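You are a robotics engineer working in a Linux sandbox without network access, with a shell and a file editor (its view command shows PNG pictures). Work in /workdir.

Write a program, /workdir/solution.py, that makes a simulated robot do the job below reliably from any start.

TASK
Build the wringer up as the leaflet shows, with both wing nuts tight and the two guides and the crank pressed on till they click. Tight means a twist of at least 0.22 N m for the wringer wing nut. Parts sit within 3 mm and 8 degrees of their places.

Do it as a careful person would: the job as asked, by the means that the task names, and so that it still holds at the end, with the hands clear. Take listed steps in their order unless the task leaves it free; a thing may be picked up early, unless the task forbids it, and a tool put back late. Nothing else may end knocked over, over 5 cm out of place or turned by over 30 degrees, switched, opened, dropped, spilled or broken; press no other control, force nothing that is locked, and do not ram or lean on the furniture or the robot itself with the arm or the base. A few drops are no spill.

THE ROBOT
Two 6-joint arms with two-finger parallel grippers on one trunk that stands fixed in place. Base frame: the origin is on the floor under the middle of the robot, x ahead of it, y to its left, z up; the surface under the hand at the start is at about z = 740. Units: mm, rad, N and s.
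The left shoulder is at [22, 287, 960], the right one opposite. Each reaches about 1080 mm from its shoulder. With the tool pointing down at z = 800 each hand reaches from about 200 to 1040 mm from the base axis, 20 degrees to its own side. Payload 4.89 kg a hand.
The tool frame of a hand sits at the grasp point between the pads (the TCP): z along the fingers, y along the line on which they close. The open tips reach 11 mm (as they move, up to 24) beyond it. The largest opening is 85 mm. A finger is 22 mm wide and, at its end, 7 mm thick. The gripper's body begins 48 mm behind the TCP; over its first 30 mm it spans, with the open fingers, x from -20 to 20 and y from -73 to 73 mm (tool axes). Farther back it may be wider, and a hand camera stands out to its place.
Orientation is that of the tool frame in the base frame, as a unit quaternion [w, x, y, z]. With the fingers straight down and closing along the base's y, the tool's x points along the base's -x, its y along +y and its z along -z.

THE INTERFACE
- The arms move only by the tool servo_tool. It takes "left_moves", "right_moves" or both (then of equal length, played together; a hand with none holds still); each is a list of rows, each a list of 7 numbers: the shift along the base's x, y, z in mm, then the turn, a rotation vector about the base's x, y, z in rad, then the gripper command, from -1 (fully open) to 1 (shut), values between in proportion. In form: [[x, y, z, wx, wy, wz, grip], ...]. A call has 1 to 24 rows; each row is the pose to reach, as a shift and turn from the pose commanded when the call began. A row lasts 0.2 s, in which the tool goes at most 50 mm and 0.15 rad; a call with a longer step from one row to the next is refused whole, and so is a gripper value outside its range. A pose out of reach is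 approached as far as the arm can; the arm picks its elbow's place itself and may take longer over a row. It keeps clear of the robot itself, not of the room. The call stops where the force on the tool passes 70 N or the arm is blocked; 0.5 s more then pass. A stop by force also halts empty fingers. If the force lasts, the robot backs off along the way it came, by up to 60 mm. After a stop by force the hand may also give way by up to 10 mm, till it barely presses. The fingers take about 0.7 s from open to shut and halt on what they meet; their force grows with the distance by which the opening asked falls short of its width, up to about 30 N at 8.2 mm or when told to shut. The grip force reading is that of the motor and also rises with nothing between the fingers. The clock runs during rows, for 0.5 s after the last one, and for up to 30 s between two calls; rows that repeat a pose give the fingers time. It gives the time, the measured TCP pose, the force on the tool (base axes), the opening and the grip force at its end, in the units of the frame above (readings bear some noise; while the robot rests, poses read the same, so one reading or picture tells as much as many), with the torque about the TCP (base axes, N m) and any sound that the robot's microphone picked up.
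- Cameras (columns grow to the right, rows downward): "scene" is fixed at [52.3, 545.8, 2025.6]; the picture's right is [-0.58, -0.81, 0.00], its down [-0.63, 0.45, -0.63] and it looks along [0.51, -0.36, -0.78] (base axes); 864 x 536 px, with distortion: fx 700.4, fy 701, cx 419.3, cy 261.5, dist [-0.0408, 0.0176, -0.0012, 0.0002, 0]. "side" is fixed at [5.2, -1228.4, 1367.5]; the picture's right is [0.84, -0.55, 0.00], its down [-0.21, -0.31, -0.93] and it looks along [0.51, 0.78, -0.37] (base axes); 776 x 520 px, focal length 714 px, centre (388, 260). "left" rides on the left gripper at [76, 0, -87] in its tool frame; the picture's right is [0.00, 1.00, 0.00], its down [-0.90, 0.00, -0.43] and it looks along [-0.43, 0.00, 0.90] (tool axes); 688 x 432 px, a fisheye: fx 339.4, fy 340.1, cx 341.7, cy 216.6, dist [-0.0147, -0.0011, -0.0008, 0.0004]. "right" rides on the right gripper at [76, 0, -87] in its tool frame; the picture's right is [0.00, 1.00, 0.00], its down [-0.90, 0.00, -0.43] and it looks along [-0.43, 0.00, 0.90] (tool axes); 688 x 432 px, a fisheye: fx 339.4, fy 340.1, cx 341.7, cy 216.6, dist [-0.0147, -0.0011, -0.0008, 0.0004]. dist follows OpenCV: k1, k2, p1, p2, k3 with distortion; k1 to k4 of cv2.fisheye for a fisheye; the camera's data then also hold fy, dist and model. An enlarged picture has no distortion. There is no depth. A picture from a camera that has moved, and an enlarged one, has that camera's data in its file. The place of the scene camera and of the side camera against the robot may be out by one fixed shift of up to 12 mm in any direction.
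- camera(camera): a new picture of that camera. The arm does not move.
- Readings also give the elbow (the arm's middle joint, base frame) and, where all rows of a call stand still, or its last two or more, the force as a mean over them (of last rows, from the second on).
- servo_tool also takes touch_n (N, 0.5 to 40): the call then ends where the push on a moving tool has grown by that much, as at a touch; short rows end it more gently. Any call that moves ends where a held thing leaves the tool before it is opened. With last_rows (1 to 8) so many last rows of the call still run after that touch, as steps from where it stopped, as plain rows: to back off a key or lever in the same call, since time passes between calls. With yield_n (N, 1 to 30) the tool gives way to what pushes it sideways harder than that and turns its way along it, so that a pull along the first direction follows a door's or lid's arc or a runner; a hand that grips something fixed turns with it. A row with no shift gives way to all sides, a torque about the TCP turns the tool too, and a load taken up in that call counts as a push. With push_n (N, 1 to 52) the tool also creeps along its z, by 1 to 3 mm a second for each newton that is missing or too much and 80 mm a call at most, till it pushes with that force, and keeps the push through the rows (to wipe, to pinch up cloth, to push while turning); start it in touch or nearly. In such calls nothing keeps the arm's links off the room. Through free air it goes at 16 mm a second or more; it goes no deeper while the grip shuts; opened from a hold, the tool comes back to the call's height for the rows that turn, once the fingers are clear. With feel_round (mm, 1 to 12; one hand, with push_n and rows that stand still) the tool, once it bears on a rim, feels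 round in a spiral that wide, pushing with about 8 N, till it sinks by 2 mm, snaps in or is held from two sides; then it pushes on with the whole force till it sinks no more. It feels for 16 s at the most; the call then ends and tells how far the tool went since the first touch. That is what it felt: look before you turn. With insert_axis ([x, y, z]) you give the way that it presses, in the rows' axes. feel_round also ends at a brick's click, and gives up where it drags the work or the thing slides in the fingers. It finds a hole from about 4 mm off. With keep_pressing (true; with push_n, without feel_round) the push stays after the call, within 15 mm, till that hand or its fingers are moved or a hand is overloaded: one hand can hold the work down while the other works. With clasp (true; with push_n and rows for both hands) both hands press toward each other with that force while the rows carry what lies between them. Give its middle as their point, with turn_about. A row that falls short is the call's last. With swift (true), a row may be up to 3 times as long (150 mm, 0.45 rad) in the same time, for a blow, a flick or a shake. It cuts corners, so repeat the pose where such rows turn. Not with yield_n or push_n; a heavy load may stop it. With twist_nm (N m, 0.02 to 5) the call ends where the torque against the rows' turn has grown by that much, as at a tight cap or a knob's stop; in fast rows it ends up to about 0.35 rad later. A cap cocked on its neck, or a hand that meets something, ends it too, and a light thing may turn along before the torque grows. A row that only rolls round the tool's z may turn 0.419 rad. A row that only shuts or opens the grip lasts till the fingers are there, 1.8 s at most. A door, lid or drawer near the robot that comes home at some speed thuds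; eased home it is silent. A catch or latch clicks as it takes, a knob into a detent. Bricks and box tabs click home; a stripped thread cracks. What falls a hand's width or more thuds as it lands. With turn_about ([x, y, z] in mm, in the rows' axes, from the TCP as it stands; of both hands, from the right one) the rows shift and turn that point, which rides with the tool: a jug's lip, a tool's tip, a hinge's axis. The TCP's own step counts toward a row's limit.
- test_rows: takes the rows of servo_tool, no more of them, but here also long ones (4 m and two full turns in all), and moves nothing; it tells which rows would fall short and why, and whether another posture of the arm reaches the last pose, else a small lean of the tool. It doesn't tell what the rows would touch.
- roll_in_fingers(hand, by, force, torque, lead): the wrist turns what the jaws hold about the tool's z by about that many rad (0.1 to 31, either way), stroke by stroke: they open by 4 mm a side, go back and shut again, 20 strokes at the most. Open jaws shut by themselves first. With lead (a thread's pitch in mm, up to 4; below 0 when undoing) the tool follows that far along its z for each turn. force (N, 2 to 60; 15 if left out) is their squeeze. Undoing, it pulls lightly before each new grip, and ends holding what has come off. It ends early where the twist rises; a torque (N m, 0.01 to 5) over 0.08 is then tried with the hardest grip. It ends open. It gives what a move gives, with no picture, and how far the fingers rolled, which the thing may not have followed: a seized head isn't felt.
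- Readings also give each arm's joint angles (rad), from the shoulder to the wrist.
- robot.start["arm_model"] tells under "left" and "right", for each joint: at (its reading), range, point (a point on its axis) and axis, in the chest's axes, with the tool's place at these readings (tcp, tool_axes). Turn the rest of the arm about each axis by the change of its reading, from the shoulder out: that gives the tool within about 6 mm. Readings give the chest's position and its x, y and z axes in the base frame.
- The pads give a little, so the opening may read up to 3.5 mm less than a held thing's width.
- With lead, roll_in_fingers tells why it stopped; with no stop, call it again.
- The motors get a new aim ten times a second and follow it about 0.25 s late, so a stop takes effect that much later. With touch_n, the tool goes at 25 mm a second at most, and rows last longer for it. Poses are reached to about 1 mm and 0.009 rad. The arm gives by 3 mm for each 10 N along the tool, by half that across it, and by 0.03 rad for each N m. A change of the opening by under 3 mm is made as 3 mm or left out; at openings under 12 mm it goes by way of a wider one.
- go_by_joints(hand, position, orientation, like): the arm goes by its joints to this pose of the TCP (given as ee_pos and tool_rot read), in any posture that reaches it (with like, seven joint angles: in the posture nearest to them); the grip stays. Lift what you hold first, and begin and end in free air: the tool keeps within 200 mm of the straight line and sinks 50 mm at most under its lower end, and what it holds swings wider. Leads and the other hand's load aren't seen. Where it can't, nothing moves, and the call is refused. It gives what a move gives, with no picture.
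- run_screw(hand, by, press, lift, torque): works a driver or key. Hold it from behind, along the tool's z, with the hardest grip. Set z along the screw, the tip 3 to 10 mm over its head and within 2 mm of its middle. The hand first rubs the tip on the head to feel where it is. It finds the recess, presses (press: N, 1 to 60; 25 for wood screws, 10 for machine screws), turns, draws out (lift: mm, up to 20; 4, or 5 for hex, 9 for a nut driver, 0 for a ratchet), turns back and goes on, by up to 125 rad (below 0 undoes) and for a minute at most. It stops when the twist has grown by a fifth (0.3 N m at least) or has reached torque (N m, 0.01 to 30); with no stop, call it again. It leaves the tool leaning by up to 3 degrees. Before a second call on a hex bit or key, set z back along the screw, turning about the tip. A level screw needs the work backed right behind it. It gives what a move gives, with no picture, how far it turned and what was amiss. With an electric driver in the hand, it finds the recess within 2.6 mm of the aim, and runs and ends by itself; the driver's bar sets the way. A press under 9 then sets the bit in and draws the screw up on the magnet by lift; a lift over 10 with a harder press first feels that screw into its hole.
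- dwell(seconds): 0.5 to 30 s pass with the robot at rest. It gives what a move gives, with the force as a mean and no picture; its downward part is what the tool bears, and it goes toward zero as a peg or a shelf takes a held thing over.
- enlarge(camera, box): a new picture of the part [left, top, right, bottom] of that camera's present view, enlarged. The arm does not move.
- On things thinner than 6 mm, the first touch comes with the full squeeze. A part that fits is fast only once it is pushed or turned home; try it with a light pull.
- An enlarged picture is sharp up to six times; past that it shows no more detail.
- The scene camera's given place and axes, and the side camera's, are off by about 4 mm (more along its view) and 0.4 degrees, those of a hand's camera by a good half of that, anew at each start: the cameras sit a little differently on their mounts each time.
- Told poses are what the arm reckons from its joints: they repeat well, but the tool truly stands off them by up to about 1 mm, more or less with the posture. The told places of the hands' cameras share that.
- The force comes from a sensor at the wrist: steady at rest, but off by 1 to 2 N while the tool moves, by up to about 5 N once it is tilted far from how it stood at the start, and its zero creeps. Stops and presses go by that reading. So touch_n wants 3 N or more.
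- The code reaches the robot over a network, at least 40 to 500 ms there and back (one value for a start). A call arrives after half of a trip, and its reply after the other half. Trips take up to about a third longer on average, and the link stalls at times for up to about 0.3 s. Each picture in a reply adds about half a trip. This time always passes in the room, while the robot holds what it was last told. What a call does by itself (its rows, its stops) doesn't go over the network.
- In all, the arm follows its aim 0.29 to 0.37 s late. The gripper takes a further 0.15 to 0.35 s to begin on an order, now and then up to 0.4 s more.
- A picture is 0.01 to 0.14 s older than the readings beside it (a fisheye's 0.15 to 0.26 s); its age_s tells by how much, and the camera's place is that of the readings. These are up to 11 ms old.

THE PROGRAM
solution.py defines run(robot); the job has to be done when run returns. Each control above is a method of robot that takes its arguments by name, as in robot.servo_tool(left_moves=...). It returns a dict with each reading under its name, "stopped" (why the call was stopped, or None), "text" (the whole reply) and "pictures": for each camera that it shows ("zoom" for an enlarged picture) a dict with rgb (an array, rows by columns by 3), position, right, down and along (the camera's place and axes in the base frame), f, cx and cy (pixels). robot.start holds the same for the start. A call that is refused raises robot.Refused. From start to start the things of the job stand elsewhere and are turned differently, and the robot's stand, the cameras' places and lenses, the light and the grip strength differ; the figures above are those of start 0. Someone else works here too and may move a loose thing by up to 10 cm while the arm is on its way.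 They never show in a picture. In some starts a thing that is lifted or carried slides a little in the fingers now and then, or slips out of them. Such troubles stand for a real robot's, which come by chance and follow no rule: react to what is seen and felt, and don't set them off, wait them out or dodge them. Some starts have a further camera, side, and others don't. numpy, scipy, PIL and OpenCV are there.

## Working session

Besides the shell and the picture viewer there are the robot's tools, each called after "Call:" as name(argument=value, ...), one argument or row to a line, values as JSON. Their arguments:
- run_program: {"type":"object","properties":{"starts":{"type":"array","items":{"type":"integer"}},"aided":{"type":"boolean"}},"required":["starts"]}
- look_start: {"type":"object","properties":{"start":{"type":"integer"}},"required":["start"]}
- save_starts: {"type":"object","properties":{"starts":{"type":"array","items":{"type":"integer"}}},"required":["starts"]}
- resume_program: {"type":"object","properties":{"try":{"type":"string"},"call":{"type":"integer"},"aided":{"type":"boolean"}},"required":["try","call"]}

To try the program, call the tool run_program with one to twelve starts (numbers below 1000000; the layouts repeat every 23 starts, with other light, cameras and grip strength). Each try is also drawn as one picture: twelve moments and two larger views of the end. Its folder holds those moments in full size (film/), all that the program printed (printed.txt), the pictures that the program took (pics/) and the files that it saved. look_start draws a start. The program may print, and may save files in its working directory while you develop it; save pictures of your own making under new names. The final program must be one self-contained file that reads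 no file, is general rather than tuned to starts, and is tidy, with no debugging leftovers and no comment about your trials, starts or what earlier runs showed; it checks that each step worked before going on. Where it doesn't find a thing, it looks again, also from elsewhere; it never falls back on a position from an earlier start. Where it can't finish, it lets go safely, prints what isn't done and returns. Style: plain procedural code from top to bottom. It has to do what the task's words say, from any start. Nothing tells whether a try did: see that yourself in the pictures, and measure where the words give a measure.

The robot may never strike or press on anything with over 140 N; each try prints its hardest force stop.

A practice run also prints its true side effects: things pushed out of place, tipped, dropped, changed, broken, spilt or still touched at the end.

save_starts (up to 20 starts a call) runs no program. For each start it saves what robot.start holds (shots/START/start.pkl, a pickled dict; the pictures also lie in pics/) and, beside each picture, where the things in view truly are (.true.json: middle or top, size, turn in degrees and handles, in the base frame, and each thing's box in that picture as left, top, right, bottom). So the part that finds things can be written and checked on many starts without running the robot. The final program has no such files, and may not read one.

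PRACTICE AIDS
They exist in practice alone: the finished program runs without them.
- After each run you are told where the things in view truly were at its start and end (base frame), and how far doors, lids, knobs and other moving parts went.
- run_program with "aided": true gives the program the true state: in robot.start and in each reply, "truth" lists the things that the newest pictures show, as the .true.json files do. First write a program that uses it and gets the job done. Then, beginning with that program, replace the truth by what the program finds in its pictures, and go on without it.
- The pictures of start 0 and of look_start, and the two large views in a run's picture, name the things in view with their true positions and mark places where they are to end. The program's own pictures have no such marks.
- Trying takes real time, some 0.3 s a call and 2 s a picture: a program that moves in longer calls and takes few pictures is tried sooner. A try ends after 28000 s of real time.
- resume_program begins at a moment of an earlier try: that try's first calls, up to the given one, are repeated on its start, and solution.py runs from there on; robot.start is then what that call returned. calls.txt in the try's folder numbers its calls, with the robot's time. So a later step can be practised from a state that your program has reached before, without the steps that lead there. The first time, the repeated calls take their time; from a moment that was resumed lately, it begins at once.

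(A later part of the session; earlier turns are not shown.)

```bash
cd /workdir; ls; ls dev dev/src; wc -l dev/src/*
```

```text
dev
mont.py
pics
runs
shots
solution.py
start0
dev:
c1.py
c2.py
c3.py
c4.py
c5.py
cal.pkl
cal2.pkl
col.pkl
d2.py
dims.py
dry.py
e1.py
e10.py
e11.py
e12.py
e13.py
e14.py
e15.py
e16.py
e17.py
e2.py
e3.py
e4.py
e5.py
e6.py
e7.py
e8.py
e9.py
ed.py
ev.sh
f1.py
f2.py
f3.py
f4.py
fitdims.py
geo.py
harness.py
k1.py
lay.py
lay2.py
lg.sh
lib0.py
mk.py
mk.sh
mkstate.py
p1.py
p10.py
p11.py
p12.py
p2.py
p3.py
p4.py
p5.py
p6.py
p7.py
p8.py
p9.py
scatter.py
seg.sh
slides.py
src
t1.py
t10.py
t11.py
t12.py
t13.py
t14.py
t15.py
t16.py
t17.py
t18.py
t19.py
t2.py
t20.py
t21.py
t22.py
t23.py
t24.py
t3.py
t4.py
t5.py
t6.py
t7.py
t8.py
t9.py
tl.py
tri.py
tries.py

dev/src:
01_head.py
02_shapes.py
03_reach.py
04_vision.py
05_moves.py
06_survey.py
07_plan.py
08_handle.py
09_fit.py
10_run.py
   73 dev/src/01_head.py
  185 dev/src/02_shapes.py
  132 dev/src/03_reach.py
  344 dev/src/04_vision.py
  119 dev/src/05_moves.py
  234 dev/src/06_survey.py
  437 dev/src/07_plan.py
  157 dev/src/08_handle.py
  186 dev/src/09_fit.py
  154 dev/src/10_run.py
 2021 total
```

```bash
cd /workdir/dev; cat dry.py; cat e17.py; cat mk.py; cat mk.sh
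```

```text
# kinematic dry run with mocked vision: dry.py LAYOUT [fault rate]
import sys
exec(open('tl.py').read());exec(open('p1.py').read().split("if __name__")[0].replace('from tl import *',''))
rng=np.random.default_rng(int(sys.argv[3]) if len(sys.argv)>3 else 0);P=float(sys.argv[2]) if len(sys.argv)>2 else 0
fault=lambda:rng.random()<P
M=Record(width=0,gone=[],n=0,pressing=0)
class Fake:
    class Refused(Exception): pass
    start=pickle.load(open('/workdir/shots/0/start.pkl','rb'))
    def reply(s,text='',stopped=None):
        r=dict(text=text,stopped=stopped);M.n+=1
        for a in world.arms:
            q=Rotation.from_matrix(a.tool[:3,:3]).as_quat();r|={a.name+'_ee_pos':a.tool[:3,3],a.name+'_tool_rot':np.roll(q,1),a.name+'_opening':a.opening,a.name+'_ft_force':[0,0,0],a.name+'_ft_torque':[0,0,0]}
        return r
    def servo_tool(s,left_moves=None,right_moves=None,**k):
        arm=world.arms[left_moves is None];rows=np.array(left_moves or right_moves);d=np.diff(np.vstack([np.zeros(7),rows]),axis=0)
        assert len(rows)<=24 and norm(d[:,:3],axis=1).max()<50,rows
        arm.tool=nudged(arm.tool,rows[-1,:6]);arm.opening=max(42.5*(1-rows[-1,6]),M.width if arm.opening>2 else 0)
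        if 42.5*(1-rows[-1,6])>M.width and len(rows)==1 and not rows[0,:3].any(): M.width=0;arm.opening=42.5*(1-rows[-1,6])
        if np.hypot(*posture(arm,arm.tool)[1:3])>817: print('  OVERREACH',posture(arm,arm.tool))
        if arm.load and rng.random()<P/10: arm.opening=M.width=0;M.gone.append(thing(arm.load.kind,shift(z=-2.5)@arm.load.source))
        f=sys._getframe(3).f_code.co_name
        return s.reply('heard: snap' if f=='press' and len(rows)==1 and not fault() else '')
    def roll_in_fingers(s,**k): return s.reply('fingers rolled: 36.0\nstopped: torque asked for','the twist at the wrist rose to the torque asked for')|{'fingers rolled':36}
def snap(*a): return None
def look_around(*a): world.things+=M.gone;M.gone=[]
def measure(arm,it):
    if fault(): forget(it);M.gone.append(thing(it.kind,it.pose));raise Setback('gone')
def measure_load(arm):
    if fault(): raise Setback('bad load')
def sight_frame(arm): return UPRIGHT
def take_over(arm,item,step): forget(item);arm.load=Record(kind=item.kind,grip=inv(step.hold.tool),hold=step.hold,shut=arm.opening,source=shift(z=2.5)@item.pose@step.grasp@inv(step.hold.tool))
_pick,_shove,_thread=pick,shove,start_thread
def pick(it,s):
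    print('pick',it.kind,round(s.cost,1),s.last,end='');global come_down;c=come_down
    def come_down(*a): c(*a);M.width=s.hold.width
    try: _pick(it,s)
    finally: come_down=c
def shove(it,s): print('shove',it.kind);_shove(it,s);M.gone.append(thing(it.kind,shift(*s.stroke)@it.pose))
_rake=rake
def rake(arm,it,goal,stroke): print('rake',it.kind,middle(it).round(),stroke.round());_rake(arm,it,goal,stroke);M.gone.append(thing(it.kind,shift(*stroke)@it.pose))
def start_thread(arm,job,goal): bring(arm,[backed(job,goal,2)]);return True
def survey(): setup(int(sys.argv[1]));world.surveyed=True;[setattr(a,'frame',world.frame.pose) for a in world.arms];world.unfound=[];return True
def in_seat(arm,job): return bool(job.part) and not fault()
_press=press
def press(job): return _press(job) or not fault()
_route=route
def route(arm,goal):
    t0=time.time();w=_route(arm,goal);M.cpu=getattr(M,'cpu',0)+time.time()-t0
    if arm.load:
        P=np.array([[*(T@arm.load.grip)[:2,3],apply(T@arm.load.grip,SHAPES[arm.load.kind].corners)[:,2].min()-740] for T in [arm.tool]+w]);d=norm(np.diff(P,axis=0),axis=1);hi=P[1:,2]>110
        print('     from',P[0,:2].round(),'to',P[-1,:2].round(),'high mm',round(d[hi].sum()),'of',round(d.sum()),'min x high',P[1:,0][hi].min(initial=9999).round(),'top',P[:,2].max().round(),'rows',len(w))
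    return w
if 'run' in globals(): run(Fake())
else:
    begin(Fake());survey();world.jobs=list_jobs()
    for job in world.jobs: assert do(job)
print(M.n,'calls',M.cpu)
TROUGHS={0: [661.0, -141.0], 1: [674.0, 11.0], 2: [684.0, 78.0], 3: [690.0, -140.0], 4: [676.0, 49.0], 5: [676.0, -273.0], 6: [680.0, -243.0], 7: [632.0, 21.0], 8: [695.0, 385.0], 9: [644.0, -91.0], 10: [644.0, 51.0], 11: [690.0, 71.0], 12: [653.0, -145.0], 13: [649.0, -89.0], 14: [731.0, -68.0], 15: [675.0, -103.0], 16: [687.0, -96.0], 17: [716.0, -162.0], 18: [681.0, -46.0], 19: [674.0, -29.0]}
DROPS=range(20)
_do=do
def do(job):
    if not H.k:
        c=[t['centre'][:2] for t in world.robot.start['truth'] if 'trough' in t['name']][0];L=min(TROUGHS,key=lambda i:norm(np.subtract(TROUGHS[i],c)))
        H.k=1;H.rng=np.random.default_rng(int(time.time())+L);H.drop=.4*(L in DROPS)
    return _do(job)
#!/usr/bin/env python3
# mk.py JOBS [state.pkl|-] [extra.py]
import sys,glob,base64,zlib
s=''.join(open(f).read() for f in sorted(glob.glob('/workdir/dev/src/*.py')))+'\n'+open('/workdir/dev/harness.py').read()
st=base64.b64encode(zlib.compress(open(sys.argv[2],'rb').read())) if len(sys.argv)>2 and sys.argv[2]!='-' else None
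s+='\nafter=None\n'+(open(sys.argv[3]).read() if len(sys.argv)>3 else '')
s+=f'\ndef run(robot): dev_run(robot,{sys.argv[1]},{st!r},after)\n'
compile(s,'s','exec');open('/workdir/solution.py','w').write(s)
#!/bin/bash
cd /workdir/dev; cat src/*.py "$@" > ../solution.py
```

```bash
cd /workdir/dev/src; cat 01_head.py 05_moves.py 06_survey.py
```

```text
"""Builds the hand wringer in the order of its leaflet.

The hand cameras find every part by matching its shape to the pictures. A part is picked up,
put down and taken anew until it lies well in a hand that reaches its place, and is then
fitted by sight and by touch. Lengths are in mm; a pose is a 4 x 4 matrix.
"""
import re
from functools import lru_cache
from itertools import product, takewhile
from types import SimpleNamespace as Record

import cv2
import numpy as np
from numpy.linalg import inv, norm
from scipy.ndimage import maximum_filter1d
from scipy.spatial import ConvexHull
from scipy.spatial.transform import Rotation


# ---------------------------------------------------------------- poses

def pose(axes, origin=(0, 0, 0)):
    T = np.eye(4)
    T[:3, :3], T[:3, 3] = axes, origin
    return T


def shift(x=0, y=0, z=0):
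    return pose(np.eye(3), (x, y, z))


def turn(axis, degrees):
    i, j = {"x": (1, 2), "y": (2, 0), "z": (0, 1)}[axis]
    T = np.eye(4)
    T[i, i] = T[j, j] = np.cos(np.radians(degrees))
    T[j, i] = np.sin(np.radians(degrees))
    T[i, j] = -T[j, i]
    return T


def motion(v):
    """The pose for a shift v[:3] and a rotation vector v[3:]."""
    return pose(cv2.Rodrigues(np.array(v[3:6], float))[0], v[:3])


def nudged(T, v):
    """T shifted, and turned about its own origin, along the outer axes."""
    return pose(motion(v)[:3, :3] @ T[:3, :3], T[:3, 3] + v[:3])


def between(A, B):
    """The nudge that takes A to B."""
    return np.r_[B[:3, 3] - A[:3, 3], Rotation.from_matrix(B[:3, :3] @ A[:3, :3].T).as_rotvec()]


def remoteness(A, B):
    """How far two poses are apart, for points some 100 mm from their origins."""
    return norm(between(A, B) * (1, 1, 1, 100, 100, 100))


def apply(T, points):
    return np.asarray(points, float) @ T[:3, :3].T + T[:3, 3]


def across(v, axis):
    """The part of a vector that lies across the axis."""
    return v - axis * (v @ axis)


def unit(v):
    return v / (norm(v, axis=-1, keepdims=True) + 1e-12)


# ---------------------------------------------------------------- moves

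class Setback(Exception):
    """A step did not work out; the part has to be looked for and tried anew."""


class DeadEnd(Setback):
    """A setback after all ways have been tried."""


def note(reply):
    """Takes over the readings of a reply."""
    for arm in world.arms:
        if arm.name + "_ee_pos" in reply:
            w, x, y, z = reply[arm.name + "_tool_rot"]
            arm.tool = pose(Rotation.from_quat([x, y, z, w]).as_matrix(), reply[arm.name + "_ee_pos"])
            arm.opening = reply[arm.name + "_opening"]
            arm.force = np.array(reply[arm.name + "_ft_force"])
            arm.torque = np.array(reply[arm.name + "_ft_torque"])
    for sound in re.findall(r"snap|click|pop", "".join(re.findall(r"heard:.*", reply["text"]))):
        world.clicked = sound != "pop"
    return reply


def play(arm, poses, bearing=False, **options):
    """Plays poses as rows, and keeps track of the pose that is commanded.

    The tool only stands near that pose, and is held off it while it bears on something.
    """
    rows = [[*map(float, between(arm.aim, T)), arm.jaws] for T in poses]
    reply = note(world.robot.servo_tool(**{arm.name + "_moves": rows}, **options))
    world.knocks += bool(re.search("passed its limit|blocked", reply["stopped"] or ""))
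    if "row's line" in (reply["stopped"] or ""):
        passed = [nudged(A, between(A, B) * share) for A, B in zip([arm.aim] + poses, poses)
                  for share in np.linspace(0, 1, 200 // len(poses))]
        arm.aim = min(passed, key=lambda T: remoteness(T, arm.tool))
    elif reply["stopped"] or "push_n" in options:
        arm.aim = arm.tool
    else:
        trust = 0 if bearing else 0.15 if remoteness(poses[-1], arm.tool) < 2.2 else 1
        arm.aim = nudged(poses[-1], trust * between(poses[-1], arm.tool))
    if arm.load and (arm.opening < max(2, arm.load.shut - 9) or "left the tool" in reply["text"]):
        kind, arm.load, world.last_seen = arm.load.kind, None, arm.tool[:3, 3]
        raise Setback(f"the {kind} slipped out of the fingers")
    return reply


def follow(arm, way, pace=1.0, **options):
    """Moves the tool through these poses till something stops it, and slowly after a knock. Gives the last reply."""
    steps, pace = [arm.aim], min(pace, 0.15) if world.knocks else pace
    for T in way:
        last, gap = steps[-1], between(steps[-1], T)
        count = int(max(norm(gap[:3]) / 46, norm(gap[3:]) / 0.135) / pace) + 1
        steps += [nudged(last, gap * (k + 1) / count) for k in range(count)]
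    reply = play(arm, steps[1:23], **options)
    if "left the tool" in reply["text"]:
        return follow(arm, steps[np.argmin([remoteness(T, arm.tool) for T in steps[:23]]):], pace, **options)
    return follow(arm, steps[23:], pace, **options) if steps[23:] and not reply["stopped"] else reply


def bring(arm, poses, pace=1.0, **options):
    """Moves the load through these poses."""
    return follow(arm, [T @ inv(arm.load.grip) for T in poses], pace, **options)


def set_jaws(arm, opening):
    arm.jaws = float(np.clip(1 - opening / 42.5, -1, 1))
    return play(arm, [arm.aim], True)


def rise(arm, level, pace=0.5):
    return follow(arm, way_up(arm, arm.tool, level, arm.load)[1:], pace)


def clear_levels(arm, line):
    """For each pose of a line, the level over which it and those before it are clear of all that is known."""
    level, levels = 20 if world.surveyed else OVER_ALL, []
    for T in line:
        while level < OVER_ALL:
            column = way_up(arm, raised(arm, T, level, arm.load), OVER_ALL, arm.load)[::2]
            if room_along(arm, column, arm.opening if arm.load else 70, world.things, arm.load) > 25:
                break
            level += 25
        levels.append(level)
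    return levels


def route(arm, goal):
    """A way to the goal that keeps clear of all that is known. A load is kept low, so that it can't fall far."""
    a, b = posture(arm, arm.tool), posture(arm, goal)
    count = int(norm((b - a) / (2.5, 40, 50, 7, 7, 7))) + 2
    line = [shift(z=-400 if arm.load else 0) @ tool_at(arm, q) for q in np.linspace(a, b, count)]
    levels = maximum_filter1d(np.minimum(clear_levels(arm, line), clear_levels(arm, line[::-1])[::-1]), 3)
    up, down = way_up(arm, arm.tool, levels[0], arm.load), way_up(arm, goal, levels[-1], arm.load)
    return up[1:-1] + [raised(arm, T, level, arm.load) for T, level in zip(line, levels)] + down[-2::-1]


def travel(arm, goal, opening=None):
    """Goes to the goal through free air, with the other arm out of the way, and sets the jaws up there."""
    for other in world.arms:
        if other is not arm:
            park(other)
    arm.parked = False
    way = route(arm, goal)
    if opening is not None and abs(opening - arm.opening) > 1.5:
        top = int(np.argmax([T[2, 3] for T in way])) + 1
        follow(arm, way[:top])
        set_jaws(arm, opening)
        way = way[top - 1:]
    if stopped := follow(arm, way, 0.7 if arm.load else 1)["stopped"]:
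        raise Setback(stopped)


def park(arm):
    if not arm.parked:
        follow(arm, route(arm, tool_at(arm, (arm.side * 45, 350, 420, 0, 0, 0))))
        arm.parked = True


# ---------------------------------------------------------------- finding things

COUNTS = {"trough": 1, "axle block": 2, "cream roller": 1, "red roller": 1, "pressure block": 2, "spring": 2,
          "yoke": 1, "wing nut": 2, "feed board": 1, "guide": 2, "crank": 1}

LOOK_ALIKE = ["spring", "guide"]

# A colour, what a patch of it may be, and the least and the largest area of such a patch.
CLUES = [(RED, ["red roller"], 1500, 2e4), (CREAM, ["cream roller", "trough"], 1500, 3e4),
         (GREEN, ["yoke"], 1500, 2e4), (GREEN, ["crank"], 300, 4000),
         (WOOD, ["feed board"], 1500, 2e4), (WOOD, ["pressure block"], 300, 5000), (BROWN, ["axle block"], 400, 7000),
         (BRASS, ["wing nut"], 60, 1200), (BLACK, LOOK_ALIKE, 120, 2000), (STEEL, ["trough"], 1500, 3e4)]


def snap(arm, item=None, margin=12):
    """A picture from the hand's camera: a wide one, or one enlarged round a thing."""
    centre, half = np.array([arm.lens.size[0] / 2, 0]), 0.45 * arm.lens.size[1]
    if item:
        points = apply(item.pose, SHAPES[item.kind].corners)[:, None] + margin * np.vstack([np.eye(3), -np.eye(3)])
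        seen = apply(inv(arm.tool @ arm.mount), points.reshape(-1, 3))
        angle = np.arctan2(norm(seen[:, :2], axis=1), seen[:, 2])
        uv = (arm.lens.centre + arm.lens.f * angle[:, None] * unit(seen[:, :2])).clip(0, arm.lens.size)
        centre, half = (uv.min(0) + uv.max(0)) / 2, np.clip(np.ptp(uv, axis=0).max() / 2, 50, arm.lens.size[1] / 2)
    centre = centre.clip(half, arm.lens.size - half)
    reply = note(world.robot.enlarge(camera=arm.name, box=[int(v) for v in (*(centre - half), *(centre + half))]))
    return picture(arm, reply["pictures"]["zoom"])


def carried(arm):
    return thing(arm.load.kind, arm.tool @ arm.load.grip)


def besides(item=None):
    """All things but this one, with what the hands carry."""
    return [other for other in world.things if other is not item] + [carried(arm) for arm in world.arms if arm.load]


def forget(item):
    world.things = [other for other in world.things if other is not item]
    world.last_seen = middle(item)


def loose(kind=None):
    return [item for item in world.things if item.kind in HOLDS and not item.fitted and kind in (None, item.kind)]


def lacks(kind):
    return sum(item.kind == kind for item in besides()) < COUNTS[kind]


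def missing():
    return [kind for kind in HOLDS if lacks(kind)]


def lookouts(height=560):
    """Arms with poses from which their cameras see the whole depth of the table."""
    return [(arm, raised(arm, shift(635, arm.side * y, world.table_z + height) @ turn("y", -12) @ DOWN, 0))
            for arm in world.arms for y in (140, 480, 820)]


def frame_views(arm):
    """Poses from which the hand's camera sees the frame from different sides."""
    aim = apply(world.frame.pose, (0, 0, 90))
    heading = np.degrees(np.arctan2(*(aim - arm.base)[1::-1]))
    return [raised(arm, shift(*aim) @ turn("z", heading) @ turn("y", -pitch) @ turn("x", sway) @ turn("z", roll)
                   @ DOWN @ shift(25, 0, -285), OVER_ALL)
            for pitch, sway, roll in ((50, 0, -135), (15, -25, -80), (0, 0, 0), (15, 25, 80), (50, 0, 135))]


def find_table(views):
    """The corners of the table top."""
    grid = np.dstack([*np.mgrid[300:1500:5, -1400:1400:5], np.full((240, 560), world.table_z)])
    plain = np.zeros(grid.shape[:2], np.uint8)
    for pic in views:
        like = likeness(pic.tint, TABLE).astype(np.float32) * ~blind_mask(pic, [])
        plain |= cv2.remap(like, pixels(pic, grid).astype(np.float32), None, cv2.INTER_LINEAR) > 0.5
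    _, labels, stats, _ = cv2.connectedComponentsWithStats(cv2.morphologyEx(plain, cv2.MORPH_OPEN, np.ones((7, 7))))
    top = grid[(labels > 0) & (stats[labels, cv2.CC_STAT_AREA] > 1000)][:, :2]
    return np.percentile(top, (0.2, 99.8), axis=0)


def find_large(kind, colour, views):
    """The best match for a large thing in the wide views."""
    found = [recognise(pic, [kind], uv, SHAPES[kind].radius, world.things)
             for pic in views for _, uv in patches(pic, colour, blind_mask(pic, world.things), 12000)[:2]]
    score, item = best_of(*found)
    return item if score > 0.4 else None


def calibrate(frame, views):
    """How a hand camera truly sits, and the frame's pose, from views of the frame."""
    sightings = [(pic, "frame", lambda x, pic=pic, k=12 + 6 * k:
                  inv(pic.told @ motion(x[:6] + x[k:k + 6])) @ frame.pose @ motion(x[6:12]),
                  hand_things(pic.tool, pic.opening)) for k, pic in enumerate(views)]
    spread = [3] * 3 + [0.004] * 3 + [10, 10, 0.1, 0.0005, 0.0005, 0.05] + ([0.3] * 3 + [0.0005] * 3) * len(views)
    x, agree = adjust(sightings, spread, (8, 5, 4, 3, 2, 1, 0.6, 0.4))
    return motion(x[:6]), frame.pose @ motion(x[6:12]), agree


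def measure(arm, item):
    """Measures a loose thing anew, and forgets it if it is no longer there or turns out to be another.

    Of a small part that lies against something, it is enough to find the colours.
    """
    kind, pic, others = item.kind, snap(arm, item, 20), besides(item)
    if colour_match(pic, item, others)[0] < 0.25:
        return
    views = item.views[-2:] + [pic]
    T, agree = refine(views, item, others, LEANING if item.views else ON_TABLE, (6, 4, 3, 2, 1.2, 0.7, 0.5))
    found = thing(kind, T, views if item.views else ())
    trust = 0.08 * (apart(kind, T, item.pose) < 3) if item.sure and kind != "wing nut" else -0.15
    score = (agree + colour_match(pic, found, others)[1]) / 2 + trust
    if score < 0.8:
        kinds = LOOK_ALIKE if kind in LOOK_ALIKE else [kind]
        score, found = best_of((score, found), recognise(pic, kinds, pixels(pic, middle(item)), 25, others))
    if score < 0.6 and small(item) and gap(item, others) < 6:
        match, T = match_poses(pic, kind, [item.pose], 20, blind_mask(pic, []))[0]
        score, found = best_of((score, found), (match + 0.15, thing(kind, T, [pic])))
    if score < 0.45 or found.kind != kind:
        forget(item)
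        if score > 0.75 and lacks(found.kind):
            world.things.append(found)
        raise Setback(f"the {kind} is not where it was")
    T = found.pose if kind != "cream roller" or long_end_right(pic, found) else found.pose @ DOWN
    T = min(T @ SYMMETRIES[kind], key=lambda S: apart(kind, S, item.pose))
    if len(SYMMETRIES[kind]) > 2:
        T = T @ turn("z", np.degrees(between(UPRIGHT, inv(T) @ item.pose)[5]))
    item.pose, item.views = T, found.views


def explained(pic, colour):
    """The mask of the pixels where known things may show this colour. Parts may lie on the frame's base."""
    known = [item for item in besides() if item is not world.frame or colour in (GREEN, BLACK, STEEL, CREAM)]
    return blind_mask(pic, [item for item in known if item.kind != "rack" or colour in (WOOD, BROWN, BRASS)])


def add_rack():
    """Notes the rack, which stands under the two rollers."""
    rollers = loose("red roller") + loose("cream roller")
    if len(rollers) == 2 and not any(item.kind == "rack" for item in world.things):
        (x0, y0), (x1, y1) = (roller.pose[:2, 3] for roller in rollers)
        yaw = np.degrees(np.arctan2(y1 - y0, x1 - x0))
        world.things.append(thing("rack", shift((x0 + x1) / 2, (y0 + y1) / 2, world.table_z) @ turn("z", yaw)))


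def look_around(arm, least_score=0.66):
    """Forgets loose things that are gone from the camera's view, and adds missing ones that are in it."""
    pic = snap(arm)
    for item in loose():
        share, match = colour_match(pic, item, besides(item))
        if share > 0.6 and match < 0.35:
            forget(item)
    for colour, kinds, least, most in CLUES:
        for area, uv in patches(pic, colour, explained(pic, colour), least)[:8] if any(map(lacks, kinds)) else ():
            if area > most or not any(map(lacks, kinds)) or covered(pic, loose())[int(uv[1]), int(uv[0])]:
                continue
            spot, radius = on_level(pic, uv, world.table_z + 12)[0], SHAPES[kinds[0]].radius
            close = snap(arm, thing("wing nut", shift(*spot)), 1.4 * radius)
            score, item = recognise(close, kinds, pixels(close, spot), max(15, 0.7 * radius), besides())
            if score > least_score and lacks(item.kind) and over_table(middle(item)):
                item.sure = score > 0.87
                world.things.append(item)
                add_rack()
                if item.kind == "cream roller" and not long_end_right(snap(arm, item, 35), item):
                    item.pose = item.pose @ DOWN


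def make_sure(item):
    """Takes a closer look at a thing that was not clearly seen."""
    arm = min(world.arms, key=lambda arm: norm(middle(item) - arm.base))
    heading = np.degrees(np.arctan2(*(middle(item) - arm.base)[1::-1]))
    view = shift(*middle(item)) @ turn("z", heading) @ turn("y", -22) @ DOWN @ shift(z=-170)
    low = raised(arm, view, 150)
    travel(arm, low if room_along(arm, way_up(arm, low, OVER_ALL), 85, world.things) > 25 else raised(arm, view, OVER_ALL), 85)
    try:
        measure(arm, item)
        item.sure = True
    except Setback as setback:
        print(setback)


def search(least_score=0.66):
    """Looks for what is missing, first where a thing was last seen and then from elsewhere."""
    views = [(arm, T) for arm, T in lookouts() if world.table[0, 1] - 100 < T[1, 3] < world.table[1, 1] + 100]
    views.sort(key=lambda view: abs(view[1][1, 3] - world.last_seen[1]))
    for arm, T in views + [(arm, T) for arm in world.arms for T in frame_views(arm)]:
        travel(arm, T, 85)
        look_around(arm, least_score)
        for item in loose():
            if not item.sure:
                make_sure(item)
        if not missing():
            break
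    world.unfound = missing()


def find_frame(height):
    """Finds the table, the frame and the leaflet from that height, and how the hand cameras truly sit."""
    world.things, views = [], []
    for arm, T in lookouts(height):
        travel(arm, T)
        views.append(snap(arm))
    world.table = find_table(views)
    world.frame = find_large("frame", GREEN, views)
    if not world.frame:
        raise Setback("the frame is not in sight")
    world.things.append(world.frame)
    world.things += filter(None, [find_large("leaflet", STEEL, views)])
    for arm in world.arms[::-1]:
        views = []
        for T in frame_views(arm):
            travel(arm, T)
            views.append(snap(arm, world.frame))
        arm.camera_error, arm.frame, agree = calibrate(world.frame, views)
        if agree < 0.4:
            raise Setback("the frame is not clearly seen")
        world.frame.pose = arm.frame
    world.frame.pose = nudged(world.arms[0].frame, between(world.arms[0].frame, world.arms[1].frame) / 2)


def survey():
    """Finds the frame and the parts. Tells whether the work can begin."""
    for height in (560, 490, 620):
        try:
            find_frame(height)
            world.last_seen = apply(world.frame.pose, (0, 400, 0))
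            search()
            world.surveyed = True
            break
        except Setback as setback:
            print(setback)
    return world.surveyed
```

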